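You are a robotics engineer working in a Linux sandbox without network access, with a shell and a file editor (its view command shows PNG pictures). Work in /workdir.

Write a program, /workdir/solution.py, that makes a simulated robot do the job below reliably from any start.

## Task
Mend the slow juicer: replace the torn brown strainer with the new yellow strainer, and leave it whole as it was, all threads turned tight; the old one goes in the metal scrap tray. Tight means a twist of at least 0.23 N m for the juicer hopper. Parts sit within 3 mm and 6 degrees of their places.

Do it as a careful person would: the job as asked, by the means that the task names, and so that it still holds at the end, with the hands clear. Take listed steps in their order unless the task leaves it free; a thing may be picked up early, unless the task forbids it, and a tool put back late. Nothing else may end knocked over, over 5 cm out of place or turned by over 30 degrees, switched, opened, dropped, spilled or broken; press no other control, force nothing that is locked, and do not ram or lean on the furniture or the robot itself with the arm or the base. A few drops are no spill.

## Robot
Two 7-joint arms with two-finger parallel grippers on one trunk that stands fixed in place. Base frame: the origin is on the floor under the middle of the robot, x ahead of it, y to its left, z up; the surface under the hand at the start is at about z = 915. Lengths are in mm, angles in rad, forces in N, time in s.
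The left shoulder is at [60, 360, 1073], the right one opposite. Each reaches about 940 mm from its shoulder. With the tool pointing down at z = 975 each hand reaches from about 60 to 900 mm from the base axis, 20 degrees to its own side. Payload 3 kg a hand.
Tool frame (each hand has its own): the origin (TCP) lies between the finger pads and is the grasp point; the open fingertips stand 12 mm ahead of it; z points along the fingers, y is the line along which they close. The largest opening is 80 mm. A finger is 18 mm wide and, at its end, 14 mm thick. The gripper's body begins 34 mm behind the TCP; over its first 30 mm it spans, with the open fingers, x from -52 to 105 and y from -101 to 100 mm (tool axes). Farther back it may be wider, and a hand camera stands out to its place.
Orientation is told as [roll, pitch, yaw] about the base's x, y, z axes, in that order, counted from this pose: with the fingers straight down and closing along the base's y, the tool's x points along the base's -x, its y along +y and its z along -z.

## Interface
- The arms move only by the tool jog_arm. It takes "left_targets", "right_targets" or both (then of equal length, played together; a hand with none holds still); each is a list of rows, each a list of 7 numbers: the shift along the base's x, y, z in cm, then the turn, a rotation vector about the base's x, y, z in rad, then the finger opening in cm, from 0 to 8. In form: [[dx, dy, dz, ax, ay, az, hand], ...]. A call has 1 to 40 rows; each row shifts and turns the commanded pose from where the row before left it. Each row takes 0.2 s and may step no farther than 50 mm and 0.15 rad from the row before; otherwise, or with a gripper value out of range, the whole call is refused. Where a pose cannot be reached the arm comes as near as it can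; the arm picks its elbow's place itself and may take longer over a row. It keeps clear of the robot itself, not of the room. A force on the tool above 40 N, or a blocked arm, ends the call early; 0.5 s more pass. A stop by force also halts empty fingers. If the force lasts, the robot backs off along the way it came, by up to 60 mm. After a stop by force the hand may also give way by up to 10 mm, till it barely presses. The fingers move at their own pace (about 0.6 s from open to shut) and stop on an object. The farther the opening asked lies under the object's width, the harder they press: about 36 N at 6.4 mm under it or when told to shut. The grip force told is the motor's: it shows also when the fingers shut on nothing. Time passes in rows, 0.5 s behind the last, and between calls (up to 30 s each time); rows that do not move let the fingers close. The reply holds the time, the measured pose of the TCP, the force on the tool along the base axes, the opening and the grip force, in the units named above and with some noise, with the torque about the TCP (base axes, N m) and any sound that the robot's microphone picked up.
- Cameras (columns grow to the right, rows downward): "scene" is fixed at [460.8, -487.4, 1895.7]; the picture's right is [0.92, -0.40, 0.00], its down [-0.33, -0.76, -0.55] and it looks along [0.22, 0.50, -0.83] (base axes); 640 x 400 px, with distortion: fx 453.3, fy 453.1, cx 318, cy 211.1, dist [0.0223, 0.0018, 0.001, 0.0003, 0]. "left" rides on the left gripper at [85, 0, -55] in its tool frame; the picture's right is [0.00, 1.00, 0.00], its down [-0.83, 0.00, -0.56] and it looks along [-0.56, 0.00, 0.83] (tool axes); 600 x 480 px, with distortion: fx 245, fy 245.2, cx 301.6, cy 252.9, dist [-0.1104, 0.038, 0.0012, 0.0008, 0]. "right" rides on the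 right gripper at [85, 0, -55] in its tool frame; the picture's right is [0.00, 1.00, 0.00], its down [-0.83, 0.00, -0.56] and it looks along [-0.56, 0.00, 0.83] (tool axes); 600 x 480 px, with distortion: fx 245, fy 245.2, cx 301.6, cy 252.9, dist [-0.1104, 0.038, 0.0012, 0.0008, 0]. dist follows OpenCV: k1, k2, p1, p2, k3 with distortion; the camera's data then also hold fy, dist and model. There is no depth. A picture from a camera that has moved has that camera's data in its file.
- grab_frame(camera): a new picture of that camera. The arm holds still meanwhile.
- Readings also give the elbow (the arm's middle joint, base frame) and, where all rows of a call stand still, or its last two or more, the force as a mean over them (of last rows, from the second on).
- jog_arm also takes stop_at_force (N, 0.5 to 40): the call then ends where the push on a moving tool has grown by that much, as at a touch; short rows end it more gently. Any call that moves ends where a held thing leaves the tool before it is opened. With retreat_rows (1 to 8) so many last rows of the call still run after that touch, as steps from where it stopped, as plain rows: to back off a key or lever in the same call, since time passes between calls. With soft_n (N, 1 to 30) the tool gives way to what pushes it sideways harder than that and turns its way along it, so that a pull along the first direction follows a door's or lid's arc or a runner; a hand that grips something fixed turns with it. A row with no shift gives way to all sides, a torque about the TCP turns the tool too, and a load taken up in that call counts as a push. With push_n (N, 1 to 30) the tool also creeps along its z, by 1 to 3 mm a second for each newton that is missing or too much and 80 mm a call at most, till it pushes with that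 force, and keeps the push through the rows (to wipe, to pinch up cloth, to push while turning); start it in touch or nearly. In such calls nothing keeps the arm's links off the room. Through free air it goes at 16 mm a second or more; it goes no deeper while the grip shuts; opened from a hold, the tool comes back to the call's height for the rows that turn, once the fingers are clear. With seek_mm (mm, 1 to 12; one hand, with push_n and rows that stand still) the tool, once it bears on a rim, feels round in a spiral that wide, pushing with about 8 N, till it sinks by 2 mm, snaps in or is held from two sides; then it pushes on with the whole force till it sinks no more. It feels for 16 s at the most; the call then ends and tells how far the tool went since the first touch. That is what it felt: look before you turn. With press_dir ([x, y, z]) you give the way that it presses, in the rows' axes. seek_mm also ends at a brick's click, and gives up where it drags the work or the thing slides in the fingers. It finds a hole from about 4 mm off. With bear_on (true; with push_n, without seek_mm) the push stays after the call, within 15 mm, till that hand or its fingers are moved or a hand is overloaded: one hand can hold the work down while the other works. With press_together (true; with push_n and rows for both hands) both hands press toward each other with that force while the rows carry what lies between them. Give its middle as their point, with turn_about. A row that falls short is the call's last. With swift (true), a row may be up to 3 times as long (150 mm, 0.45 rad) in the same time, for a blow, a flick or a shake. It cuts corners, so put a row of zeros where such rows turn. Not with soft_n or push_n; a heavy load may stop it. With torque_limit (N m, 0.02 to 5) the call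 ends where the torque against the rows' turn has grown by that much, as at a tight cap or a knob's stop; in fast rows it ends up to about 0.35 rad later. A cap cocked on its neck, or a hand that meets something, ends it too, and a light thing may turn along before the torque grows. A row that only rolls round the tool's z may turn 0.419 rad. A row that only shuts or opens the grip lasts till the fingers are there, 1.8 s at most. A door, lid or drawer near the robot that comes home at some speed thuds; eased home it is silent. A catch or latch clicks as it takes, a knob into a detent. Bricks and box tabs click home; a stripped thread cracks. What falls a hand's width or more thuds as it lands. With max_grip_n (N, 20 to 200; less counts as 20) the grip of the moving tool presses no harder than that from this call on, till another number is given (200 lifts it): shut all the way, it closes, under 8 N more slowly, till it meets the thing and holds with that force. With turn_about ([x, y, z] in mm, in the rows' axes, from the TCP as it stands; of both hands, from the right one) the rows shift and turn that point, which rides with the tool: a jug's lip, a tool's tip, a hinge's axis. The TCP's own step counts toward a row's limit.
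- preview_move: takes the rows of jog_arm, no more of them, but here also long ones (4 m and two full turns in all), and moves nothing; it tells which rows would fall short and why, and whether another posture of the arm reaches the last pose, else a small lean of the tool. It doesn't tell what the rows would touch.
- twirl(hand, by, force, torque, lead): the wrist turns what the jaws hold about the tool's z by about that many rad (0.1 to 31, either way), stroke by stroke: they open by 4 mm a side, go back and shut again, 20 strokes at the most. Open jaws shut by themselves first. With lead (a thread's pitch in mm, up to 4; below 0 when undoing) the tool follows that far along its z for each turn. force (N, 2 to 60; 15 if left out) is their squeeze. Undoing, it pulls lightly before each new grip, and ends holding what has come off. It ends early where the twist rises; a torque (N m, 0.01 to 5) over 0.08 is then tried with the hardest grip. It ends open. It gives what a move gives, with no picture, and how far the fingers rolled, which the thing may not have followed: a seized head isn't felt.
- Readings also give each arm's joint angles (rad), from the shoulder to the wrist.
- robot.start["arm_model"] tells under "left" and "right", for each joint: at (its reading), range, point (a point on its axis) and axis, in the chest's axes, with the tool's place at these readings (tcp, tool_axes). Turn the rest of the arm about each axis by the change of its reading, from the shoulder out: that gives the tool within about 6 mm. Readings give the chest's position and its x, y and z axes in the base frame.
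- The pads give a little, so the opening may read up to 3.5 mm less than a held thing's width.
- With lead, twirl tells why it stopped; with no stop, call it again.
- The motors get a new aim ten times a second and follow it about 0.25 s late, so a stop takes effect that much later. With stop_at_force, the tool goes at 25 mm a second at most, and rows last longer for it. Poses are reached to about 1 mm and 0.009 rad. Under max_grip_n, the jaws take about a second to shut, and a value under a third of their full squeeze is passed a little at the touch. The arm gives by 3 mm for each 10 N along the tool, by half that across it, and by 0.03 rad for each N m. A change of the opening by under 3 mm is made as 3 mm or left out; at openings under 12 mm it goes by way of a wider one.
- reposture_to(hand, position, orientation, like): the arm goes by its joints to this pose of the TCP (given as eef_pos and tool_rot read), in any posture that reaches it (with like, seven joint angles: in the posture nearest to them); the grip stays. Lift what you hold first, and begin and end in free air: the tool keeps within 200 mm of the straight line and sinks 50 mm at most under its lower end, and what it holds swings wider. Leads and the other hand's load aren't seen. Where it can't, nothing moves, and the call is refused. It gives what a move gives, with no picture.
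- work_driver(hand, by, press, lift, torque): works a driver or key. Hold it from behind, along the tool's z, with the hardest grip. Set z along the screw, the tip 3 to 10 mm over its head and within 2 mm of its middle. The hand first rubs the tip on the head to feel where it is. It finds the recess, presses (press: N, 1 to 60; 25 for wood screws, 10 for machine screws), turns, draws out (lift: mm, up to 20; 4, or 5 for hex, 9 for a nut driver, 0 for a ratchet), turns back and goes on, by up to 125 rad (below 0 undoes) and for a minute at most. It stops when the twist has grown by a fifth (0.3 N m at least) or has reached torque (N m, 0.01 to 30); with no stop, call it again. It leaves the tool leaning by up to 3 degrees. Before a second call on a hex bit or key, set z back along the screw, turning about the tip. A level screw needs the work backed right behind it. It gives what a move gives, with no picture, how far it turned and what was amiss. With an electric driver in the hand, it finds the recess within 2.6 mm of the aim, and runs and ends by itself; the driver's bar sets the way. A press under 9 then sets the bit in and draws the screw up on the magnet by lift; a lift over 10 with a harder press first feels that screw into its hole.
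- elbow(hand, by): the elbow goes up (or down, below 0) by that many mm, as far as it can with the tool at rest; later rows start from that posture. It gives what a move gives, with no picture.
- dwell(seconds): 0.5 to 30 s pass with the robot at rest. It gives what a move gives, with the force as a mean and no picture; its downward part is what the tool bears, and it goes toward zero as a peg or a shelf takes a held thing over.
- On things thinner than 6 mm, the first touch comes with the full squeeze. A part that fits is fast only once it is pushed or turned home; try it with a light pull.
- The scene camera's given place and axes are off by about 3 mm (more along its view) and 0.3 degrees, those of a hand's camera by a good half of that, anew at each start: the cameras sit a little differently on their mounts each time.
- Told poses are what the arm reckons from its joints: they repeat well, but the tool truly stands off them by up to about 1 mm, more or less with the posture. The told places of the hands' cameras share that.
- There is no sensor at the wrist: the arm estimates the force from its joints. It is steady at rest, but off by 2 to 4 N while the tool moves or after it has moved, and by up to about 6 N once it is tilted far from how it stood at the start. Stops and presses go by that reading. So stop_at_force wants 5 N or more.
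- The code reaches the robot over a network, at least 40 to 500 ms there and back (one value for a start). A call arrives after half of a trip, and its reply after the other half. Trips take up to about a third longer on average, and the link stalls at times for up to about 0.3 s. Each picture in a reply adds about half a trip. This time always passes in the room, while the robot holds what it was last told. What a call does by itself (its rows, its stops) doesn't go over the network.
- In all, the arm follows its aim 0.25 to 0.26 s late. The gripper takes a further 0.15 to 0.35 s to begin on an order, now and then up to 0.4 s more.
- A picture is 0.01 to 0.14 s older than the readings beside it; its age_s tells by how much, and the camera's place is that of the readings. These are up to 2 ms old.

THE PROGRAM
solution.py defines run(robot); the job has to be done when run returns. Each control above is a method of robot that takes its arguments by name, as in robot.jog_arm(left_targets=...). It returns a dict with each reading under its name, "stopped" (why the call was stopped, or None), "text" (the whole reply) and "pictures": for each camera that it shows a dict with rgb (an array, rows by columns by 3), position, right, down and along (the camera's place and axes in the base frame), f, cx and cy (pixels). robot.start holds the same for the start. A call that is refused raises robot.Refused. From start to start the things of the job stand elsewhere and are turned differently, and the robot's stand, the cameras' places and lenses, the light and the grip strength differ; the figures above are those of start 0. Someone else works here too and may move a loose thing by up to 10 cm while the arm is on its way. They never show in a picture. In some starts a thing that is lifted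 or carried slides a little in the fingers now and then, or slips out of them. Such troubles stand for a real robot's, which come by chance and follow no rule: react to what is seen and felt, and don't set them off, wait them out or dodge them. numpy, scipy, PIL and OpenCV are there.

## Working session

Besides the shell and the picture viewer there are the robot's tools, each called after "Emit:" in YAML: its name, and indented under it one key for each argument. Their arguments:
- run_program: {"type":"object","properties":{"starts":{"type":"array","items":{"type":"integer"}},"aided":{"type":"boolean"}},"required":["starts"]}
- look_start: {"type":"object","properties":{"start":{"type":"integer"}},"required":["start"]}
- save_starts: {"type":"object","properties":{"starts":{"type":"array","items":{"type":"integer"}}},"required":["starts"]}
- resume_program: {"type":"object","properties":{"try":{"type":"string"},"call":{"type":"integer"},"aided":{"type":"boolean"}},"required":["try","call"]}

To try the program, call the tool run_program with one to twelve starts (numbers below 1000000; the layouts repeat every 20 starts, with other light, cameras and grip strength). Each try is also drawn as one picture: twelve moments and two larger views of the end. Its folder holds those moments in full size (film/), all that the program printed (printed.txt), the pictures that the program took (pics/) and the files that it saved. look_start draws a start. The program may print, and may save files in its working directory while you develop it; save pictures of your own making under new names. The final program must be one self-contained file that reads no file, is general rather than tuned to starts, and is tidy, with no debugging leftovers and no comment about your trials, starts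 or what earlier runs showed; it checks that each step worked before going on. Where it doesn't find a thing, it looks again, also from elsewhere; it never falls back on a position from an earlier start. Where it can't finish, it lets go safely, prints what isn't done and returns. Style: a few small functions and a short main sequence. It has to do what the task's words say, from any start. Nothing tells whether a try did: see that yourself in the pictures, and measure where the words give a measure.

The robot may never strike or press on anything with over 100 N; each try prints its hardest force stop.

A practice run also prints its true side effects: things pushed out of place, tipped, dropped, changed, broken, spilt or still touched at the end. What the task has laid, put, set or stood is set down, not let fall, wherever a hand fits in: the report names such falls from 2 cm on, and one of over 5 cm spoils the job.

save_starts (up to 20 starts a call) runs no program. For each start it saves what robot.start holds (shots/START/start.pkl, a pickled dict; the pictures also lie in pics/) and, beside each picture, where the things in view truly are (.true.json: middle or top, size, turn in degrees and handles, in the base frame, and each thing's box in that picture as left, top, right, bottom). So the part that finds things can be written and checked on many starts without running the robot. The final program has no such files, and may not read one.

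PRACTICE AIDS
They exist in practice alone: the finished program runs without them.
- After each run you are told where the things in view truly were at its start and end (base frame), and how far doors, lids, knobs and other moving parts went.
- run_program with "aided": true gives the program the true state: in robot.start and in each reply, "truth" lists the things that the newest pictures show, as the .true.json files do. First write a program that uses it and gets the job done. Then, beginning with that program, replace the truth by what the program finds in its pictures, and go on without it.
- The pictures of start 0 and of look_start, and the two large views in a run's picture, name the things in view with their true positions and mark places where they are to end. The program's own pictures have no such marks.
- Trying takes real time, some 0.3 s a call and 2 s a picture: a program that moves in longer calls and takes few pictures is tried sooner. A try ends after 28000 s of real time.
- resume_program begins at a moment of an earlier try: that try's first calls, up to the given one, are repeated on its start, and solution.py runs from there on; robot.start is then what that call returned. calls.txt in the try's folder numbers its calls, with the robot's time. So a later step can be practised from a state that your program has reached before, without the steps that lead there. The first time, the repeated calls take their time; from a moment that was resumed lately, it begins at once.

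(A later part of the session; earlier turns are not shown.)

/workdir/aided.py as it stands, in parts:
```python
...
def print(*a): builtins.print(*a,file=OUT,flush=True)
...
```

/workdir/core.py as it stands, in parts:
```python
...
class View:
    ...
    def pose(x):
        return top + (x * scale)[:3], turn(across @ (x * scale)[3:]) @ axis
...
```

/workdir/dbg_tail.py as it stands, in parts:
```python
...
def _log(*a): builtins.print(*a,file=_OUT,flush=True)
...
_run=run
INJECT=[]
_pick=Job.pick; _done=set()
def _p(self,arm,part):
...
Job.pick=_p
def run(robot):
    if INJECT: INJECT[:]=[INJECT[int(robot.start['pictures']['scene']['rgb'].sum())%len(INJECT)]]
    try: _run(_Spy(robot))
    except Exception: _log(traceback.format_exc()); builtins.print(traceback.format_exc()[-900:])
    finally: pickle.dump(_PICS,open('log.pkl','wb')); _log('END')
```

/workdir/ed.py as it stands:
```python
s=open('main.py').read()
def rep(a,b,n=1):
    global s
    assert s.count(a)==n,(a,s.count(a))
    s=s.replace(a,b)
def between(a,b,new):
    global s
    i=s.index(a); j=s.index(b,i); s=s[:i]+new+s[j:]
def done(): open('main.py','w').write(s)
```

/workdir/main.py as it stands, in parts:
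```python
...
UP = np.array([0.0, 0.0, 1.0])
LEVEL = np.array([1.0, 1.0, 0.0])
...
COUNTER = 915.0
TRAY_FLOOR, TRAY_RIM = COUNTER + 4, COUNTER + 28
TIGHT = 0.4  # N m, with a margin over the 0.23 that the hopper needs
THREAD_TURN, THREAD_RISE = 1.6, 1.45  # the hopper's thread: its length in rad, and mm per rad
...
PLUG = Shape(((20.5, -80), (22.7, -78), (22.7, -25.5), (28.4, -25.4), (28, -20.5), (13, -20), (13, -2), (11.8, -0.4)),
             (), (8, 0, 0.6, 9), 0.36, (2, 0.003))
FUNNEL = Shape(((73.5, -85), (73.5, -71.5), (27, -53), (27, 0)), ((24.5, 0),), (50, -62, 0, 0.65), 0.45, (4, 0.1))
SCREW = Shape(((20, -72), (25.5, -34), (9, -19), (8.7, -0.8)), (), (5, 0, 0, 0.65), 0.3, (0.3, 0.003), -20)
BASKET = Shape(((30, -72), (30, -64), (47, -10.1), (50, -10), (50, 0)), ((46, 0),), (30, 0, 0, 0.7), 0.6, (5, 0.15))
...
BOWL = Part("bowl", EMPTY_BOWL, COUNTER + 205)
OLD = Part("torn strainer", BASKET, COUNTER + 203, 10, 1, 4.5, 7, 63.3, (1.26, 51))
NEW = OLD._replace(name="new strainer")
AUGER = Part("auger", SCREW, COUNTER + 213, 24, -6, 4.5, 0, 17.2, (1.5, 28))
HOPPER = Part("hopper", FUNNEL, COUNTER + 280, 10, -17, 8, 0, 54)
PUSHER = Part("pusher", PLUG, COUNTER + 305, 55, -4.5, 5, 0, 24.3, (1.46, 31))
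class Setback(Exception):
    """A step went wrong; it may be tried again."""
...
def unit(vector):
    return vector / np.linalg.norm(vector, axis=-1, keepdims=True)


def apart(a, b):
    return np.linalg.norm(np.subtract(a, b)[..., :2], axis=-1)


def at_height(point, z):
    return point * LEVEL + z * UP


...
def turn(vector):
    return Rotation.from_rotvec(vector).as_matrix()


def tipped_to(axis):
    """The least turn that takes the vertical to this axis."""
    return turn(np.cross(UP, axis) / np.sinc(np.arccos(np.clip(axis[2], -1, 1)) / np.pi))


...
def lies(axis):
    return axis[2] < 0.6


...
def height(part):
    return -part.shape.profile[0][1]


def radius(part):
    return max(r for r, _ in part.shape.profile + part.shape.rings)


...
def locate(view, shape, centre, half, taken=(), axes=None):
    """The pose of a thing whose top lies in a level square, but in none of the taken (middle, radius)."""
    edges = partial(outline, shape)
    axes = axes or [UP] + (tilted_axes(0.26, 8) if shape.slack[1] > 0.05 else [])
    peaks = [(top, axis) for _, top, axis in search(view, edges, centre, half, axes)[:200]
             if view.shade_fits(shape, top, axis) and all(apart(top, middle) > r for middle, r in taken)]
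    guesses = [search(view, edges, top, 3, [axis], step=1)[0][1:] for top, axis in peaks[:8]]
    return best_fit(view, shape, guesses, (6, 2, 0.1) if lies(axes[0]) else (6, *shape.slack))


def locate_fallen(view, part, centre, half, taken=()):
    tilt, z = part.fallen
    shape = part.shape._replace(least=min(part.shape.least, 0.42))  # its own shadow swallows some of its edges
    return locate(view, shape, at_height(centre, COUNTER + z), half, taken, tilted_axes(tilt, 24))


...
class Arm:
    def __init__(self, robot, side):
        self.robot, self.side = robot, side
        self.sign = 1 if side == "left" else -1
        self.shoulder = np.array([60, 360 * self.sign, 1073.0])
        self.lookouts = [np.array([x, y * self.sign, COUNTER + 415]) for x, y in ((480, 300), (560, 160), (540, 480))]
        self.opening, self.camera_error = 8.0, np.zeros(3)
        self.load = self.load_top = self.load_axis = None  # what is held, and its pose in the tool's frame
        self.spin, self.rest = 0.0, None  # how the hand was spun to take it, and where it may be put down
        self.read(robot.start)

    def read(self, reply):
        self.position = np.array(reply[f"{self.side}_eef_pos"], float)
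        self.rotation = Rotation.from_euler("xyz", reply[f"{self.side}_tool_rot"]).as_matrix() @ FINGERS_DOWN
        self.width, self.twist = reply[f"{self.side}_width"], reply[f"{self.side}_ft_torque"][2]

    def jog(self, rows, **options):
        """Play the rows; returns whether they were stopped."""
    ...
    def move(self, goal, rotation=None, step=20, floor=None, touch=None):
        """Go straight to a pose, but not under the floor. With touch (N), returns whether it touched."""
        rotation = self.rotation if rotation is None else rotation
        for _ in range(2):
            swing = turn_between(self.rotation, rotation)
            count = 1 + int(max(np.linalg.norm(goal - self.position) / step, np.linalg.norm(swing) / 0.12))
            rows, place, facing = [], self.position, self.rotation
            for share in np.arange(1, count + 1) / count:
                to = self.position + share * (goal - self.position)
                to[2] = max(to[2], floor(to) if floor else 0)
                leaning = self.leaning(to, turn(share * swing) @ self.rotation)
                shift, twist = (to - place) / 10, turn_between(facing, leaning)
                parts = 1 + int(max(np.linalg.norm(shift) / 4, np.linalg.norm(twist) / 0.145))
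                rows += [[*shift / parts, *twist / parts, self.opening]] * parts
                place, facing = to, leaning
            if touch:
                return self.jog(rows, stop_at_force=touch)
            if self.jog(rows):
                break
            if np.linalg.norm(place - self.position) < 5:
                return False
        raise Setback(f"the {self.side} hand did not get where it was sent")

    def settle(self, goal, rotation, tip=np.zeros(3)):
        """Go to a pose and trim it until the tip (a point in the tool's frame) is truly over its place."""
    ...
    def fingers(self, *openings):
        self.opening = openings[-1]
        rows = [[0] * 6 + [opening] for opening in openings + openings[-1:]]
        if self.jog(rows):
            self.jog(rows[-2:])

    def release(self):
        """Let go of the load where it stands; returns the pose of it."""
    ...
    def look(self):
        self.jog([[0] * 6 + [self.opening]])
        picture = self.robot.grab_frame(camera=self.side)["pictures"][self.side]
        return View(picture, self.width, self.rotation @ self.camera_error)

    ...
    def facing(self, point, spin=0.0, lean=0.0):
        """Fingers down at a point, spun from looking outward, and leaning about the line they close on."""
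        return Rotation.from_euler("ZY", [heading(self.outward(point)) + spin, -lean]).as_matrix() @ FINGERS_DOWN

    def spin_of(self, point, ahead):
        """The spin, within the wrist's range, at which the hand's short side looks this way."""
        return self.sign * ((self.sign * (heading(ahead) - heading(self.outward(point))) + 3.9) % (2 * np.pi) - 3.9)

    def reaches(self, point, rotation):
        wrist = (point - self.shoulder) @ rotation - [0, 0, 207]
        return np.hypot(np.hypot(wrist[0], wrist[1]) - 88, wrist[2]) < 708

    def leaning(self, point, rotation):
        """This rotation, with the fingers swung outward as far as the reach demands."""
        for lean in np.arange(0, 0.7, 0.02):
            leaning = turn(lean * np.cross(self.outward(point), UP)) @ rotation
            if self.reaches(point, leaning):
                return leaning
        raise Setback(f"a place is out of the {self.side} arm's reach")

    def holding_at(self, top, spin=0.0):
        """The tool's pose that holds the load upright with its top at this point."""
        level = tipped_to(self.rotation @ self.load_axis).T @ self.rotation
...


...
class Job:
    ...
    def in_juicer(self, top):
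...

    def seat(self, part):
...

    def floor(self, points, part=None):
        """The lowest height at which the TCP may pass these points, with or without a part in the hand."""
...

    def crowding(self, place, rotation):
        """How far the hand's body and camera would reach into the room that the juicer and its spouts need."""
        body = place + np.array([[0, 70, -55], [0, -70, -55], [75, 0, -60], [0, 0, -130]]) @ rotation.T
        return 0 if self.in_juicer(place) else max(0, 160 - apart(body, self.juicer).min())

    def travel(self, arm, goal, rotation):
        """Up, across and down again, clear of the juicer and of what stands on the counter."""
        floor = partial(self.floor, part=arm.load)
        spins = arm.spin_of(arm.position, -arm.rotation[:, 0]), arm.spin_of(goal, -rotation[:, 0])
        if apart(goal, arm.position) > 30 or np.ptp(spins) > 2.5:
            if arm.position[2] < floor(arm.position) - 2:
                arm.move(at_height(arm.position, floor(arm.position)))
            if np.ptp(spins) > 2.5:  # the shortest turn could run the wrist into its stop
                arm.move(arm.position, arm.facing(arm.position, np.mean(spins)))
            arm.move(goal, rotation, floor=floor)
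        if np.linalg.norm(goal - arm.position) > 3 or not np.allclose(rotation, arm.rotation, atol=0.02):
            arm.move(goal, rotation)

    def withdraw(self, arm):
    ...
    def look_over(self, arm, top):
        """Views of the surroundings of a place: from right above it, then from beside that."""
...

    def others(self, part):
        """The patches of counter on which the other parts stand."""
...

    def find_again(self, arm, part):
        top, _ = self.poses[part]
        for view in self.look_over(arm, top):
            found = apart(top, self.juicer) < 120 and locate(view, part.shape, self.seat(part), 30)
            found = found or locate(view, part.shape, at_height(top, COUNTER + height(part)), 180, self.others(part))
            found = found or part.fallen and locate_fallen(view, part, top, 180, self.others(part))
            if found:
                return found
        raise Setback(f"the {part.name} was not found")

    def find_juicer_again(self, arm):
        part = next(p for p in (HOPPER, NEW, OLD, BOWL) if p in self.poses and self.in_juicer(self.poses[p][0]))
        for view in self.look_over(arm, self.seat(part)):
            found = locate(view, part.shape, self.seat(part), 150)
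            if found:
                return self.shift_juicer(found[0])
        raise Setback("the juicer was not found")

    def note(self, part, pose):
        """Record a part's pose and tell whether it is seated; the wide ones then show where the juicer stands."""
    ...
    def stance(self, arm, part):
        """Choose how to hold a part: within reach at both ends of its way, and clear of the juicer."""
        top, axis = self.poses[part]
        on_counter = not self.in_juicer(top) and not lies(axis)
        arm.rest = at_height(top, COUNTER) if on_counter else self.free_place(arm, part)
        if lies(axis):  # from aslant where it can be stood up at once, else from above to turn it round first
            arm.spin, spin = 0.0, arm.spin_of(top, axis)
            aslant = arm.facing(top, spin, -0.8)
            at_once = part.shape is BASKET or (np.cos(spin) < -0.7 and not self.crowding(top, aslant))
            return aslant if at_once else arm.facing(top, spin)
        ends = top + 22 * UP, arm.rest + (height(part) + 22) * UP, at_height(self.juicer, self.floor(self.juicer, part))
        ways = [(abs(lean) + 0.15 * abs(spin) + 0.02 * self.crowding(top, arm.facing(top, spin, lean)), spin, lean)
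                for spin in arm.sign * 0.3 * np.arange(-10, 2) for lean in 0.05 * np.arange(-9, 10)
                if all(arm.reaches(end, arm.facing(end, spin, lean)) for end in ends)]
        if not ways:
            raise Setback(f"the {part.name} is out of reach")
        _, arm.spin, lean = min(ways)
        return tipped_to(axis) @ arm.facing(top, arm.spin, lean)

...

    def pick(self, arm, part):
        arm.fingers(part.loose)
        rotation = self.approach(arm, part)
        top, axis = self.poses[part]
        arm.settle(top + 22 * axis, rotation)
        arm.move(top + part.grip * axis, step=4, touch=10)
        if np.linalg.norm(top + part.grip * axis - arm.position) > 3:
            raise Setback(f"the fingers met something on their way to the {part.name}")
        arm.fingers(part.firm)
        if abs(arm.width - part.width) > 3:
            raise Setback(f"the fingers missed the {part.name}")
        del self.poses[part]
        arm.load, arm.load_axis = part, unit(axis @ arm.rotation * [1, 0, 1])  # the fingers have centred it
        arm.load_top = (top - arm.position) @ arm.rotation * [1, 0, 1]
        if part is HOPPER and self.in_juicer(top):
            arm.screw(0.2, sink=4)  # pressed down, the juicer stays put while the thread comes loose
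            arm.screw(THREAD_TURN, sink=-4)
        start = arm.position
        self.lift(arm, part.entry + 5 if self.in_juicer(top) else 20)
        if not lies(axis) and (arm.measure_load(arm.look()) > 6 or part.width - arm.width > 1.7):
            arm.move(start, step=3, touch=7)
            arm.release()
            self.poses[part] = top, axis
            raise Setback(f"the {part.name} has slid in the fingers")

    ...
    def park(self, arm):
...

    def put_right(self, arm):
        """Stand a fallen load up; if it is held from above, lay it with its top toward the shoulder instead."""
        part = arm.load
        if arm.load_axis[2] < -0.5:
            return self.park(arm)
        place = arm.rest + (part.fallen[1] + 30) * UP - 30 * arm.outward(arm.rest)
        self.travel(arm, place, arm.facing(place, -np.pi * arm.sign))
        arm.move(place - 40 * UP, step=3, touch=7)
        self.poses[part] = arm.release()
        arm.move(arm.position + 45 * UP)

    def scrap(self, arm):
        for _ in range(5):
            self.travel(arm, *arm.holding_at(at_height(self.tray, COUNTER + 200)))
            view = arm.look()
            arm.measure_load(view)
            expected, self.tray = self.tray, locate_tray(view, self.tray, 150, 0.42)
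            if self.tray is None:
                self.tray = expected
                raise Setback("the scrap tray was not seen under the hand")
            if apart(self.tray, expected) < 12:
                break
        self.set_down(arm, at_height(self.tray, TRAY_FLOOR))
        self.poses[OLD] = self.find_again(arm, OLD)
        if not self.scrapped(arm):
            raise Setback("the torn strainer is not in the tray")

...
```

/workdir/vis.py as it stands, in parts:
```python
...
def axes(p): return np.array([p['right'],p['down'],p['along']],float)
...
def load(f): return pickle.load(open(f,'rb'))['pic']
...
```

```bash
cd /workdir; cat > e.py <<'EOF'
from ed import *
rep("(8, 0, 0.6, 9), 0.36, (2, 0.003))","(8, 0, 0.6, 9), 0.4, (2, 0.003))")
rep("(5, 0, 0, 0.65), 0.3, (0.3, 0.003), -20)","(5, 0, 0, 0.65), 0.4, (0.3, 0.003), -20)")
rep("17.2, (1.5, 28))","17.2, (1.38, 34))")
rep("""    shape = part.shape._replace(least=min(part.shape.least, 0.42))  # its own shadow swallows some of its edges
""","""    shape = part.shape._replace(least=min(part.shape.least - 0.04, 0.42), slack=(2, 0.1), round_from=-np.inf)
""")
rep("(6, 2, 0.1) if lies(axes[0]) else (6, *shape.slack))","(6, *shape.slack))")
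rep("""            if touch:
                return self.jog(rows, stop_at_force=touch)
            if self.jog(rows):
                break
""","""            if self.jog(rows, **({"stop_at_force": touch} if touch else {})):
                if touch:
                    return True
                break
""")
between("    def crowding(","    def travel(",'''    def crowding(self, arm, part, place, rotation):
        """How deep the hand or the forearm would come into the room that the juicer and the other parts need."""
        balls, radii = arm.hull(place, rotation)
        things = [(top, radius(other)) for other, (top, _) in self.poses.items() if other is not part]
        things.append((at_height(self.juicer, SPOUT_TOP), SPOUT_REACH))
        return max(0, *(np.max(radii + np.minimum(r - apart(balls, top), top[2] - balls[:, 2])) for top, r in things))

    def clearest(self, arm, part, ways):
        """The key of that (reluctance, place, rotation) in reach which is least crowded and least disliked."""
        costs = {key: reluctance + 0.02 * self.crowding(arm, part, *pose)
                 for key, (reluctance, *pose) in ways.items() if arm.reaches(*pose)}
        if min(costs.values(), default=np.inf) > 2:
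            raise Setback(f"the hand has no room at the {part.name}")
        return min(costs, key=costs.get)

''')
rep("""        if np.linalg.norm(goal - arm.position) > 3 or not np.allclose(rotation, arm.rotation, atol=0.02):
            arm.move(goal, rotation)
""","""        there = np.linalg.norm(goal - arm.position) < 3 and np.allclose(rotation, arm.rotation, atol=0.02)
        if not there and arm.move(goal, rotation, touch=15):
            arm.move(arm.position + 30 * UP)
            raise Setback(f"something is in the {arm.side} hand's way")
""")
between("    def reaches(","    def leaning(",'''    def wrist(self, point, rotation):
        flange = point - 207 * rotation[:, 2]
        return flange + 88 * rotation @ unit((self.shoulder - flange) @ rotation * LEVEL)

    def reaches(self, point, rotation):
        return np.linalg.norm(self.wrist(point, rotation) - self.shoulder) < 708

    def hull(self, point, rotation):
        """Middles and radii of balls that cover the hand, its camera and the forearm at this pose."""
        hand = point + np.array([[0, 65, -75], [0, -65, -75], [70, 0, -80], [0, 0, -140], [0, 0, -207]]) @ rotation.T
        wrist = self.wrist(point, rotation)
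        elbow = self.shoulder + 0.4 * (wrist - self.shoulder) * LEVEL + 200 * UP
        return np.vstack([hand, np.linspace(wrist, elbow, 8)]), np.r_[[42] * 4, 60, [90] * 8]

''')
between("    def find_again(","    def find_juicer_again(",'''    def spot(self, view, part, near):
        """A part's pose anywhere near a point: in its seat, standing on the counter or lying there."""
        return ((apart(near, self.juicer) < 120 and locate(view, part.shape, self.seat(part), 30))
                or locate(view, part.shape, at_height(near, COUNTER + height(part)), 180, self.others(part))
                or (part.fallen and locate_fallen(view, part, near, 180, self.others(part))))

    def find_again(self, arm, part):
        top, _ = self.poses[part]
        for view in self.look_over(arm, top):
            found = self.spot(view, part, top)
            if found:
                return found
        raise Setback(f"the {part.name} was not found")

''')
between("        if lies(axis):  # from aslant","    def pick(",'''        if lies(axis):  # from aslant it can be stood up at once, from above only turned round
            ways = {lean: (reluctance, top, arm.facing(top, arm.spin_of(top, axis), lean))
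                    for lean, reluctance in ((ASLANT, 0), (0, np.inf if part.shape is BASKET else 0.1))}
            return ways[self.clearest(arm, part, ways)][2]
        ends = top + 22 * UP, arm.rest + (height(part) + 22) * UP, at_height(self.juicer, self.floor(self.juicer, part))
        ways = {(spin, lean): (abs(lean) + 0.15 * abs(spin), top + part.grip * UP, arm.facing(top, spin, lean))
                for spin in arm.spins for lean in 0.05 * np.arange(-9, 10)
                if all(arm.reaches(end, arm.facing(end, spin, lean)) for end in ends)}
        arm.spin, lean = self.clearest(arm, part, ways)
        return tipped_to(axis) @ arm.facing(top, arm.spin, lean)

    def approach(self, arm, part):
        """Hover over a part, following it until a close look confirms its pose; returns the tool's rotation."""
        for _ in range(6):
            top, axis = self.poses[part]
            rotation = self.stance(arm, part)
            self.travel(arm, top + (55 * UP + 20 * axis if lies(axis) else 44 * axis + 15 * rotation[:, 0]), rotation)
            view = arm.look()
            close = (not lies(axis) and locate(view, part.shape, top, 30)) or self.spot(view, part, top)
            self.note(part, close or self.find_again(arm, part))
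            if close and np.linalg.norm(close[0] - top) < 5 and np.linalg.norm(close[1] - axis) < 0.1:
                return turn(np.cross(axis, close[1])) @ rotation
        raise Setback(f"the {part.name} could not be pinned down")

''')
rep("""        arm.settle(top + 22 * axis, rotation)
""","""        self.travel(arm, top + 22 * axis, rotation)
        arm.settle(top + 22 * axis, rotation)
""")
between("    def put_right(","    def scrap(",'''    def put_right(self, arm):
        """Stand a fallen load up; if it is held from above, lay it so that it can be taken from aslant."""
        part, arm.spin = arm.load, 0.0
        if arm.load_axis[2] < -0.5:
            top = arm.rest + height(part) * UP
            arm.spin = self.clearest(arm, part, {s: (0.1 * abs(s), *arm.holding_at(top, s)) for s in arm.spins})
            return self.park(arm)
        top = arm.rest + part.fallen[1] * UP
        spin = self.clearest(arm, part, {s: (0.1 * np.cos(s), top, arm.facing(top, s, ASLANT)) for s in arm.spins})
        self.travel(arm, top + 30 * UP - 30 * arm.facing(top, spin)[:, 0], arm.facing(top, spin))
        arm.move(arm.position - 40 * UP, step=3, touch=7)
        self.poses[part] = arm.release()
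        arm.move(arm.position + 45 * UP)

''')
rep("""        self.opening, self.camera_error""","""        self.spins = self.sign * 0.3 * np.arange(-10, 2)  # those that leave the wrist room to turn a thread
        self.opening, self.camera_error""")
rep("""TIGHT = 0.4""","""SPOUT_TOP, SPOUT_REACH = COUNTER + 160, 118
ASLANT = -0.8  # the hand's lean when it takes a fallen part to stand it up
TIGHT = 0.4""")
done()
EOF
python e.py; python - <<'EOF'
s=open('/workdir/dbg_tail.py').read()
i=s.index("_pick=Job.pick"); j=s.index("def run(robot)")
s=s[:i]+'''_pick=Job.pick; _done=set(); _rng=[None]; _plan={}
def _p(self,arm,part):
    counter=not self.in_juicer(self.poses[part][0])
    _pick(self,arm,part)
    if part in _done: return
    if counter and part.name in INJECT:
        _done.add(part); a=_rng[0].uniform(0,6.28)
        arm.move(arm.position+15*UP); arm.move(arm.position,turn(0.6*np.array([np.cos(a),np.sin(a),0]))@arm.rotation)
        arm.load=None; arm.fingers(part.loose); arm.move(arm.position+50*UP); _log('INJECT',part.name,a); raise Setback('injected')
    if part.name+(' in' if counter else ' out') in INJECT: _done.add(part); _plan['left']=_rng[0].uniform(20,330)
Job.pick=_p
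_jog=Arm.jog
def _j(self,rows,**o):
    if self.load and 'left' in _plan and not o:
        rows=[list(r) for r in rows]
        for k,r in enumerate(rows):
            _plan['left']-=10*np.linalg.norm(r[:3])
            if _plan['left']<0:
                del _plan['left']; part,self.load=self.load,None; rows=rows[:k+4]+[[0]*7]
                for q in rows[k:]: q[6]=part.loose
                self.opening=part.loose; _jog(self,rows); _log('INJECT',part.name,self.position); builtins.print('drop',INJECT,self.position); raise Setback('injected')
    return _jog(self,rows,**o)
Arm.jog=_j
'''+s[j:]
s=s.replace("    if INJECT: INJECT[:]=[INJECT[int(robot.start['pictures']['scene']['rgb'].sum())%len(INJECT)]]","    _rng[0]=np.random.default_rng(int(robot.start['pictures']['scene']['rgb'].sum()))\n    if INJECT: INJECT[:]=[INJECT[_rng[0].integers(len(INJECT))]]")
open('/workdir/dbg_tail.py','w').write(s)
EOF
cat > t17.py <<'EOF'
# compare stance choices old/new on saved layouts
import pickle,json,glob,numpy as np,time
from main import *
import re
class R:
    def __init__(s,st): s.start=st
for run in sorted(glob.glob('runs/022_*')):
    txt=open(run+'/out.txt').read()
    st=pickle.load(open('shots/0/start.pkl','rb')); j=Job(R(st)); arm=j.left
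    num=lambda s:np.array([float(x) for x in s.split()])
    j.juicer=num(re.findall(r'CAL \[.*?\] \[(.*?)\]',txt)[0]); parks=[num(x) for x in re.findall(r'set_down left \[(.*?)\]',txt)][-3:]
    new=num(re.findall(r'FIT BASKET [\d.]+ \[(.*?)\]',txt)[0])
    j.poses={p:(j.seat(p),UP) for p in (BOWL,OLD,AUGER,HOPPER,PUSHER)}; j.poses[NEW]=new,UP; o=[]
    def sh(p):
        t=time.time(); r=j.stance(arm,p); o.append('%s %.1f %.2f c%.0f'%(p.name[:3],arm.spin,np.arccos(-r[2,2]),j.crowding(arm,p,j.poses[p][0]+p.grip*UP,r)))
    for p,g in zip((PUSHER,HOPPER,AUGER),parks):
        j.free_place=lambda a,b:g; sh(p); j.poses[p]=g+height(p)*UP,UP
    j.poses[OLD]=np.array([550,-200,991.]),UP
    for p in (NEW,AUGER,HOPPER,PUSHER): sh(p); j.poses[p]=j.seat(p),UP
    print(run[9:],' | '.join(o))
EOF
time python t17.py
```

```text
start26 pus 0.0 0.00 c0 | hop 0.0 0.00 c0 | aug 0.0 0.00 c0 | new 0.0 0.00 c0 | aug 0.0 0.00 c0 | hop 0.0 0.00 c0 | pus 0.0 0.00 c0
start53 pus 0.0 nan c0 | new 0.0 0.00 c0 | aug 0.0 nan c40 | hop 0.0 nan c0 | pus 0.0 0.00 c0
start60 pus 0.0 0.00 c0 | hop 0.0 0.00 c0 | aug 0.0 0.00 c0 | new 0.0 0.00 c0 | aug 0.0 0.00 c0 | hop 0.0 0.00 c0 | pus 0.0 0.00 c0
start61 pus 0.0 0.00 c0 | hop 0.0 0.00 c0 | aug 0.0 0.00 c0 | new 0.0 0.00 c0 | aug 0.0 0.00 c0 | hop 0.0 0.00 c0 | pus 0.0 0.00 c0
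start64 pus 0.0 0.00 c0 | hop 0.0 0.00 c0 | aug 0.0 0.00 c0 | new 0.0 0.00 c0 | aug 0.0 0.00 c0 | hop 0.0 0.00 c0 | pus 0.0 0.00 c0
start66 pus 0.0 0.00 c0 | hop 0.0 0.00 c0 | aug 0.0 0.00 c0 | new 0.0 0.00 c0 | aug 0.0 0.00 c0 | hop 0.0 0.00 c0 | pus 0.0 0.00 c0
start67 pus 0.0 0.15 c0 | hop 0.0 0.05 c0 | aug 0.0 0.00 c0 | new 0.0 0.00 c0 | aug 0.0 0.00 c0 | hop 0.0 0.05 c0 | pus 0.0 0.15 c0
start68 pus 0.0 0.00 c0 | hop 0.0 0.00 c0 | aug 0.0 0.00 c0 | new 0.0 nan c0 | aug 0.0 0.00 c0 | hop 0.0 0.00 c0 | pus 0.0 0.00 c0
start70 pus 0.0 0.00 c0 | hop 0.0 0.00 c0 | aug 0.0 0.00 c0 | new 0.0 0.00 c0 | aug 0.0 0.00 c0 | hop 0.0 0.00 c0 | pus 0.0 0.00 c0
start71 pus 0.0 0.00 c0 | hop 0.0 0.00 c0 | aug 0.0 0.00 c0 | new 0.0 0.00 c0 | aug 0.0 0.00 c0 | hop 0.0 0.00 c0 | pus 0.0 0.00 c0
start75 pus 0.0 0.00 c0 | hop 0.0 0.00 c0 | aug 0.0 0.00 c0 | new 0.0 0.00 c0 | aug 0.0 0.00 c0 | hop 0.0 0.00 c0 | pus 0.0 0.00 c0
start77 pus 0.0 0.00 c0 | hop 0.0 0.00 c0 | aug 0.0 0.00 c0 | new 0.0 0.00 c0 | aug 0.0 0.00 c0 | hop 0.0 0.00 c0 | pus 0.0 0.00 c0/workdir/t17.py:15: RuntimeWarning: invalid value encountered in arccos
  t=time.time(); r=j.stance(arm,p); o.append('%s %.1f %.2f c%.0f'%(p.name[:3],arm.spin,np.arccos(-r[2,2]),j.crowding(arm,p,j.poses[p][0]+p.grip*UP,r)))

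real	0m3.356s
user	0m3.474s
sys	0m0.068s
```

```bash
cd /workdir; cat main.py > solution.py; sed "s/^INJECT=\[\]/INJECT=['auger','auger in','auger out','pusher in','pusher out','hopper in','hopper out']/" dbg_tail.py >> solution.py; python -c "import solution; print(solution.INJECT)"; rm -f out.txt
```

```text
['auger', 'auger in', 'auger out', 'pusher in', 'pusher out', 'hopper in', 'hopper out']
```

Emit:
run_program:
  starts: [0,1,2,6,9,10,11,13,14,15]
  aided: true

```text
start 0: the program ran to its end; ended at 444 s after 269 calls; force stops 0; side effects: none; picture: runs/027_start0/film.png
truly, at the start (base frame, mm): slow juicer middle [605.0, 88.0, 1017.0], turned -73.0 degrees; new yellow strainer middle [564.0, 348.0, 960.0], turned -91.0 degrees; juicer pusher middle [605.0, 89.0, 1180.0], turned -73.0 degrees; juicer hopper middle [605.0, 89.0, 1152.0], turned -73.0 degrees; torn brown strainer middle [605.0, 89.0, 1082.0], turned -73.0 degrees; scrap tray top [569.0, -218.0, 919.0], turned -122.0 degrees; small white board middle [564.0, 348.0, 919.0], turned -91.0 degrees; orange t-shirt middle [573.0, 569.0, 947.0], its own corners (two of the hem, then the upper outer ends) [[494.0, 565.0, 916.0], [566.0, 573.0, 916.0], [622.0, 471.0, 916.0], [518.0, 646.0, 916.0]], the middle of its top edge [657.0, 546.0, 920.0], 20% lying open
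truly, at the end (base frame, mm): slow juicer middle [605.0, 88.0, 1017.0], turned -78.0 degrees; new yellow strainer middle [605.0, 90.0, 1082.0], turned -122.0 degrees; juicer pusher middle [603.0, 90.0, 1180.0], turned -71.0 degrees; juicer hopper middle [605.0, 89.0, 1152.0], turned -72.0 degrees; torn brown strainer middle [569.0, -219.0, 955.0], turned -97.0 degrees; scrap tray top [569.0, -218.0, 919.0], turned -122.0 degrees; small white board middle [564.0, 348.0, 919.0], turned -91.0 degrees; metal scrap tray middle [569.0, -218.0, 929.0], turned -122.0 degrees
truly, parts that move: hand coffee mill crank turns from 0 (shut) to 360 (open) degrees: 0 at the start, 0 to 0 on the way, 0 at the end; salad spinner lid turns from 0 (shut) to 100 (open) degrees: -0 at the start, -0 to -0 on the way, -0 at the end; hand coffee mill grounds drawer slides from 0 (shut) to 75 (open) mm: 0 at the start, 0 to 0 on the way, 0 at the end; salad spinner basket turns from 0 (shut) to 90 (open) degrees: 0 at the start, 0 to 0 on the way, 0 at the end; salad spinner crank turns from 0 (shut) to 360 (open) degrees: -0 at the start, -0 to -0 on the way, -0 at the end
drop ['hopper in'] [ 852.4  332.9 1127.1]
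setback: injected
setback: the pusher slipped out of the fingers

start 1: the program ran to its end; ended at 70 s after 41 calls; force stops 0; side effects: none; picture: runs/027_start1/film.png
truly, at the start (base frame, mm): slow juicer middle [554.0, 112.0, 1017.0], turned -91.0 degrees; new yellow strainer middle [474.0, 363.0, 958.0], turned -16.0 degrees; juicer pusher middle [554.0, 113.0, 1180.0], turned -91.0 degrees; juicer hopper middle [554.0, 113.0, 1152.0], turned -91.0 degrees; torn brown strainer middle [554.0, 113.0, 1082.0], turned -91.0 degrees; scrap tray top [503.0, -164.0, 919.0], turned -97.0 degrees; metal scrap tray middle [503.0, -164.0, 929.0], turned -97.0 degrees; small white board middle [562.0, 382.0, 919.0], turned -94.0 degrees
truly, at the end (base frame, mm): slow juicer middle [554.0, 112.0, 1017.0], turned -91.0 degrees; new yellow strainer middle [474.0, 363.0, 958.0], turned -16.0 degrees; juicer auger middle [553.0, 113.0, 1092.0], turned -91.0 degrees; juicer pusher middle [561.0, 135.0, 1235.0], turned -88.0 degrees; juicer hopper middle [554.0, 113.0, 1152.0], turned -91.0 degrees; torn brown strainer middle [554.0, 113.0, 1082.0], turned -91.0 degrees; scrap tray top [503.0, -164.0, 919.0], turned -97.0 degrees; small white board middle [562.0, 382.0, 919.0], turned -94.0 degrees; metal scrap tray middle [503.0, -164.0, 929.0], turned -97.0 degrees
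drop ['pusher out'] [ 573.9  178.3 1295.7]
setback: injected
setback: something is in the left hand's way
Stopped because something is in the left hand's way. Not done: take the pusher off; take the hopper off; take the auger off; put the torn strainer in the tray; fit the new strainer; fit the auger; fit the hopper; fit the pusher.

start 2: the program ran to its end; ended at 232 s after 101 calls; force stops 0; side effects: none; picture: runs/027_start2/film.png
truly, at the start (base frame, mm): slow juicer middle [523.0, 131.0, 1017.0], turned -95.0 degrees; new yellow strainer middle [553.0, 457.0, 958.0], turned -150.0 degrees; juicer pusher middle [523.0, 132.0, 1180.0], turned -95.0 degrees; juicer hopper middle [523.0, 132.0, 1152.0], turned -95.0 degrees; torn brown strainer middle [523.0, 132.0, 1082.0], turned -95.0 degrees; scrap tray top [516.0, -132.0, 919.0], turned -113.0 degrees; metal scrap tray middle [516.0, -132.0, 929.0], turned -113.0 degrees
truly, at the end (base frame, mm): slow juicer middle [523.0, 131.0, 1017.0], turned -95.0 degrees; new yellow strainer middle [553.0, 457.0, 958.0], turned -150.0 degrees; juicer pusher middle [838.0, -234.0, 941.0], turned -132.0 degrees; juicer hopper middle [523.0, 132.0, 1152.0], turned -95.0 degrees; torn brown strainer middle [523.0, 132.0, 1082.0], turned -95.0 degrees; scrap tray top [516.0, -132.0, 919.0], turned -113.0 degrees; small white board middle [573.0, 361.0, 919.0], turned -106.0 degrees; metal scrap tray middle [516.0, -132.0, 929.0], turned -113.0 degrees
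truly, parts that move: salad spinner lid turns from 0 (shut) to 100 (open) degrees: -0 at the start, -0 to -0 on the way, -0 at the end; salad spinner basket turns from 0 (shut) to 90 (open) degrees: 0 at the start, 0 to 0 on the way, 0 at the end; salad spinner crank turns from 0 (shut) to 360 (open) degrees: -0 at the start, -0 to -0 on the way, -0 at the end; hand coffee mill crank turns from 0 (shut) to 360 (open) degrees: 0 at the start, 0 to 0 on the way, 0 at the end; hand coffee mill grounds drawer slides from 0 (shut) to 75 (open) mm: 0 at the start, 0 to 0 on the way, 0 at the end
drop ['pusher out'] [ 599.1  305.9 1253.2]
setback: injected
setback: the pusher was not found
setback: the hand has no room at the pusher
setback: the hand has no room at the pusher
setback: the hand has no room at the pusher
setback: the hand has no room at the pusher
setback: the hand has no room at the pusher
setback: the hand has no room at the pusher
Stopped because the hand has no room at the pusher. Not done: take the pusher off; take the hopper off; take the auger off; put the torn strainer in the tray; fit the new strainer; fit the auger; fit the hopper; fit the pusher.

start 6: the program ran to its end; ended at 518 s after 260 calls; force stops 0; side effects: none; picture: runs/027_start6/film.png
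truly, at the start (base frame, mm): slow juicer middle [571.0, 69.0, 1017.0], turned -86.0 degrees; new yellow strainer middle [564.0, 298.0, 960.0], turned -22.0 degrees; juicer pusher middle [570.0, 70.0, 1180.0], turned -86.0 degrees; juicer hopper middle [570.0, 70.0, 1152.0], turned -86.0 degrees; scrap tray top [553.0, -182.0, 919.0], turned -113.0 degrees
truly, at the end (base frame, mm): slow juicer middle [569.0, 71.0, 1017.0], turned -90.0 degrees; new yellow strainer middle [569.0, 72.0, 1082.0], turned -49.0 degrees; juicer pusher middle [569.0, 72.0, 1180.0], turned -90.0 degrees; juicer hopper middle [569.0, 72.0, 1152.0], turned -87.0 degrees; torn brown strainer middle [554.0, -180.0, 955.0], turned -106.0 degrees; scrap tray top [553.0, -182.0, 919.0], turned -113.0 degrees; small white board middle [566.0, 337.0, 919.0], turned -56.0 degrees; metal scrap tray middle [553.0, -182.0, 929.0], turned -113.0 degrees
truly, parts that move: salad spinner lid turns from 0 (shut) to 100 (open) degrees: -0 at the start, -0 to -0 on the way, -0 at the end; hand coffee mill grounds drawer slides from 0 (shut) to 75 (open) mm: 0 at the start, 0 to 0 on the way, 0 at the end; salad spinner basket turns from 0 (shut) to 90 (open) degrees: 0 at the start, 0 to 0 on the way, 0 at the end; salad spinner crank turns from 0 (shut) to 360 (open) degrees: -0 at the start, -0 to -0 on the way, -0 at the end; hand coffee mill crank turns from 0 (shut) to 360 (open) degrees: 0 at the start, 0 to 0 on the way, 0 at the end
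drop ['hopper in'] [ 799.6  382.4 1127. ]
setback: injected
setback: the hopper slipped out of the fingers

start 9: the program ran to its end; ended at 348 s after 190 calls; force stops 0; side effects: none; picture: runs/027_start9/film.png
truly, at the start (base frame, mm): slow juicer middle [636.0, 50.0, 1017.0], turned -94.0 degrees; new yellow strainer middle [533.0, 268.0, 957.0], turned 161.0 degrees; juicer pusher middle [636.0, 51.0, 1180.0], turned -94.0 degrees; juicer hopper middle [636.0, 51.0, 1152.0], turned -94.0 degrees; torn brown strainer middle [636.0, 51.0, 1082.0], turned -94.0 degrees; scrap tray top [595.0, -249.0, 919.0], turned -98.0 degrees
truly, at the end (base frame, mm): slow juicer middle [636.0, 50.0, 1017.0], turned -94.0 degrees; new yellow strainer middle [636.0, 51.0, 1082.0], turned 148.0 degrees; juicer auger middle [871.0, 187.0, 942.0], turned 105.0 degrees; juicer pusher middle [749.0, 520.0, 955.0], turned -51.0 degrees; juicer hopper middle [798.0, 386.0, 957.0], turned -64.0 degrees; torn brown strainer middle [585.0, -247.0, 955.0], turned -117.0 degrees; scrap tray top [595.0, -249.0, 919.0], turned -98.0 degrees; metal scrap tray middle [595.0, -249.0, 929.0], turned -98.0 degrees; small white board middle [613.0, 320.0, 919.0], turned -75.0 degrees
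truly, parts that move: hand coffee mill crank turns from 0 (shut) to 360 (open) degrees: 0 at the start, 0 to 0 on the way, 0 at the end; salad spinner lid turns from 0 (shut) to 100 (open) degrees: -0 at the start, -0 to -0 on the way, -0 at the end; hand coffee mill grounds drawer slides from 0 (shut) to 75 (open) mm: 0 at the start, 0 to 0 on the way, 0 at the end; salad spinner basket turns from 0 (shut) to 90 (open) degrees: 0 at the start, 0 to 0 on the way, 0 at the end; salad spinner crank turns from 0 (shut) to 360 (open) degrees: -0 at the start, -0 to -0 on the way, -0 at the end
drop ['auger in'] [ 790.4  245.9 1131.1]
setback: injected
setback: the hand has no room at the auger
setback: the hand has no room at the auger
setback: the hand has no room at the auger
setback: the hand has no room at the auger
setback: the hand has no room at the auger
setback: the hand has no room at the auger
setback: the hand has no room at the auger
Stopped because the hand has no room at the auger. Not done: fit the auger; fit the hopper; fit the pusher.

start 10: the program ran to its end; ended at 419 s after 257 calls; force stops 0; side effects: none; picture: runs/027_start10/film.png
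truly, at the start (base frame, mm): slow juicer middle [616.0, 63.0, 1017.0], turned -95.0 degrees; new yellow strainer middle [633.0, 348.0, 960.0], turned 28.0 degrees; juicer pusher middle [616.0, 65.0, 1180.0], turned -95.0 degrees; juicer hopper middle [616.0, 65.0, 1152.0], turned -95.0 degrees; torn brown strainer middle [616.0, 65.0, 1082.0], turned -95.0 degrees; scrap tray top [541.0, -207.0, 919.0], turned -88.0 degrees
truly, at the end (base frame, mm): slow juicer middle [616.0, 63.0, 1017.0], turned -97.0 degrees; new yellow strainer middle [616.0, 65.0, 1082.0], turned 1.0 degrees; juicer pusher middle [616.0, 64.0, 1180.0], turned -95.0 degrees; juicer hopper middle [617.0, 64.0, 1152.0], turned -96.0 degrees; torn brown strainer middle [539.0, -208.0, 955.0], turned -113.0 degrees; scrap tray top [541.0, -207.0, 919.0], turned -88.0 degrees; metal scrap tray middle [541.0, -207.0, 929.0], turned -88.0 degrees; small white board middle [609.0, 325.0, 919.0], turned -83.0 degrees
truly, parts that move: hand coffee mill crank turns from 0 (shut) to 360 (open) degrees: 0 at the start, 0 to 0 on the way, 0 at the end; salad spinner lid turns from 0 (shut) to 100 (open) degrees: -0 at the start, -0 to -0 on the way, -0 at the end; hand coffee mill grounds drawer slides from 0 (shut) to 75 (open) mm: 0 at the start, 0 to 0 on the way, 0 at the end; salad spinner basket turns from 0 (shut) to 90 (open) degrees: 0 at the start, 0 to 0 on the way, 0 at the end; salad spinner crank turns from 0 (shut) to 360 (open) degrees: -0 at the start, -0 to -0 on the way, -0 at the end
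drop ['auger in'] [ 742.2  325.3 1142.7]
setback: injected

start 11: the program ran to its end; ended at 313 s after 186 calls; force stops 0; side effects: none; picture: runs/027_start11/film.png
truly, at the start (base frame, mm): slow juicer middle [558.0, 74.0, 1017.0], turned -89.0 degrees; new yellow strainer middle [552.0, 347.0, 960.0], turned 43.0 degrees; juicer pusher middle [558.0, 75.0, 1180.0], turned -89.0 degrees; juicer hopper middle [558.0, 75.0, 1152.0], turned -89.0 degrees; torn brown strainer middle [558.0, 75.0, 1082.0], turned -89.0 degrees; scrap tray top [593.0, -181.0, 919.0], turned -100.0 degrees; metal scrap tray middle [593.0, -181.0, 929.0], turned -100.0 degrees; small white board middle [568.0, 295.0, 919.0], turned -77.0 degrees
truly, at the end (base frame, mm): slow juicer middle [558.0, 74.0, 1017.0], turned -89.0 degrees; new yellow strainer middle [557.0, 76.0, 1082.0], turned 13.0 degrees; juicer auger middle [792.0, 139.0, 942.0], turned 106.0 degrees; juicer pusher middle [750.0, 517.0, 955.0], turned -47.0 degrees; juicer hopper middle [798.0, 381.0, 957.0], turned -57.0 degrees; torn brown strainer middle [592.0, -183.0, 955.0], turned -112.0 degrees; scrap tray top [593.0, -181.0, 919.0], turned -100.0 degrees; small white board middle [568.0, 295.0, 919.0], turned -77.0 degrees; metal scrap tray middle [593.0, -181.0, 929.0], turned -100.0 degrees
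truly, parts that move: hand coffee mill crank turns from 0 (shut) to 360 (open) degrees: 0 at the start, 0 to 0 on the way, 0 at the end; salad spinner lid turns from 0 (shut) to 100 (open) degrees: -0 at the start, -0 to -0 on the way, -0 at the end; hand coffee mill grounds drawer slides from 0 (shut) to 75 (open) mm: 0 at the start, 0 to 0 on the way, 0 at the end; salad spinner basket turns from 0 (shut) to 90 (open) degrees: 0 at the start, 0 to 0 on the way, 0 at the end; salad spinner crank turns from 0 (shut) to 360 (open) degrees: -0 at the start, -0 to -0 on the way, -0 at the end
drop ['auger in'] [ 789.5  242.5 1114.4]
setback: injected
setback: the hand has no room at the auger
setback: the hand has no room at the auger
setback: the hand has no room at the auger
setback: the hand has no room at the auger
setback: the hand has no room at the auger
setback: the hand has no room at the auger
setback: the hand has no room at the auger
Stopped because the hand has no room at the auger. Not done: fit the auger; fit the hopper; fit the pusher.

start 13: the program ran to its end; ended at 420 s after 252 calls; force stops 0; side effects: none; picture: runs/027_start13/film.png
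truly, at the start (base frame, mm): slow juicer middle [575.0, 84.0, 1017.0], turned -49.0 degrees; new yellow strainer middle [539.0, 371.0, 958.0], turned 137.0 degrees; juicer pusher middle [574.0, 85.0, 1180.0], turned -49.0 degrees; juicer hopper middle [574.0, 85.0, 1152.0], turned -49.0 degrees; torn brown strainer middle [574.0, 85.0, 1082.0], turned -49.0 degrees; scrap tray top [586.0, -237.0, 919.0], turned -65.0 degrees
truly, at the end (base frame, mm): slow juicer middle [574.0, 84.0, 1017.0], turned -53.0 degrees; new yellow strainer middle [573.0, 85.0, 1082.0], turned 112.0 degrees; juicer pusher middle [574.0, 85.0, 1180.0], turned -49.0 degrees; juicer hopper middle [573.0, 85.0, 1152.0], turned -52.0 degrees; torn brown strainer middle [585.0, -238.0, 955.0], turned -76.0 degrees; scrap tray top [586.0, -237.0, 919.0], turned -65.0 degrees; metal scrap tray middle [586.0, -237.0, 929.0], turned -65.0 degrees; small white board middle [621.0, 332.0, 919.0], turned -101.0 degrees
truly, parts that move: hand coffee mill crank turns from 0 (shut) to 360 (open) degrees: 0 at the start, 0 to 0 on the way, 0 at the end; salad spinner lid turns from 0 (shut) to 100 (open) degrees: -0 at the start, -0 to -0 on the way, -0 at the end; hand coffee mill grounds drawer slides from 0 (shut) to 75 (open) mm: 0 at the start, 0 to 0 on the way, 0 at the end; salad spinner basket turns from 0 (shut) to 90 (open) degrees: 0 at the start, 0 to 0 on the way, 0 at the end; salad spinner crank turns from 0 (shut) to 360 (open) degrees: -0 at the start, -0 to -0 on the way, -0 at the end
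drop ['hopper in'] [ 819.6  401.  1109.2]
setback: injected

start 14: the program ran to its end; ended at 667 s after 311 calls; force stops 0; side effects: none; picture: runs/027_start14/film.png
truly, at the start (base frame, mm): slow juicer middle [601.0, 96.0, 1017.0], turned -82.0 degrees; new yellow strainer middle [587.0, 399.0, 960.0], turned 153.0 degrees; juicer pusher middle [601.0, 97.0, 1180.0], turned -82.0 degrees; juicer hopper middle [601.0, 97.0, 1152.0], turned -82.0 degrees; torn brown strainer middle [601.0, 97.0, 1082.0], turned -82.0 degrees; scrap tray top [566.0, -234.0, 919.0], turned -62.0 degrees
truly, at the end (base frame, mm): slow juicer middle [600.0, 99.0, 1017.0], turned -89.0 degrees; new yellow strainer middle [600.0, 101.0, 1082.0], turned 116.0 degrees; juicer pusher middle [600.0, 100.0, 1180.0], turned -83.0 degrees; juicer hopper middle [600.0, 100.0, 1152.0], turned -88.0 degrees; torn brown strainer middle [567.0, -231.0, 955.0], turned -107.0 degrees; scrap tray top [566.0, -234.0, 919.0], turned -62.0 degrees; metal scrap tray middle [566.0, -234.0, 929.0], turned -62.0 degrees; small white board middle [633.0, 365.0, 919.0], turned -90.0 degrees
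truly, parts that move: hand coffee mill crank turns from 0 (shut) to 360 (open) degrees: 0 at the start, 0 to 0 on the way, 0 at the end; salad spinner lid turns from 0 (shut) to 100 (open) degrees: -0 at the start, -0 to -0 on the way, -0 at the end; hand coffee mill grounds drawer slides from 0 (shut) to 75 (open) mm: 0 at the start, 0 to 0 on the way, 0 at the end; salad spinner basket turns from 0 (shut) to 90 (open) degrees: 0 at the start, 0 to 0 on the way, 0 at the end; salad spinner crank turns from 0 (shut) to 360 (open) degrees: -0 at the start, -0 to -0 on the way, -0 at the end
setback: the auger slipped out of the fingers
drop ['auger out'] [ 766.5  238.9 1160.6]
setback: injected

start 15: the program ran to its end; ended at 510 s after 265 calls; force stops 0; side effects: none; picture: runs/027_start15/film.png
truly, at the start (base frame, mm): slow juicer middle [596.0, 59.0, 1017.0], turned -68.0 degrees; new yellow strainer middle [571.0, 365.0, 960.0], turned 73.0 degrees; juicer pusher middle [596.0, 60.0, 1180.0], turned -68.0 degrees; juicer hopper middle [596.0, 60.0, 1152.0], turned -68.0 degrees; torn brown strainer middle [596.0, 60.0, 1082.0], turned -68.0 degrees; scrap tray top [562.0, -226.0, 919.0], turned -111.0 degrees
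truly, at the end (base frame, mm): slow juicer middle [596.0, 58.0, 1017.0], turned -77.0 degrees; new yellow strainer middle [596.0, 58.0, 1082.0], turned 34.0 degrees; juicer pusher middle [596.0, 59.0, 1180.0], turned -165.0 degrees; juicer hopper middle [596.0, 59.0, 1152.0], turned -76.0 degrees; torn brown strainer middle [561.0, -224.0, 955.0], turned -91.0 degrees; scrap tray top [562.0, -226.0, 919.0], turned -111.0 degrees; metal scrap tray middle [562.0, -226.0, 929.0], turned -111.0 degrees; small white board middle [605.0, 318.0, 919.0], turned -62.0 degrees
truly, parts that move: hand coffee mill crank turns from 0 (shut) to 360 (open) degrees: 0 at the start, 0 to 0 on the way, 0 at the end; salad spinner lid turns from 0 (shut) to 100 (open) degrees: -0 at the start, -0 to -0 on the way, -0 at the end; hand coffee mill grounds drawer slides from 0 (shut) to 75 (open) mm: 0 at the start, 0 to 0 on the way, 0 at the end; salad spinner basket turns from 0 (shut) to 90 (open) degrees: 0 at the start, 0 to 0 on the way, 0 at the end; salad spinner crank turns from 0 (shut) to 360 (open) degrees: -0 at the start, -0 to -0 on the way, -0 at the end
drop ['pusher in'] [ 701.8  356.6 1182.2]
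setback: injected
```

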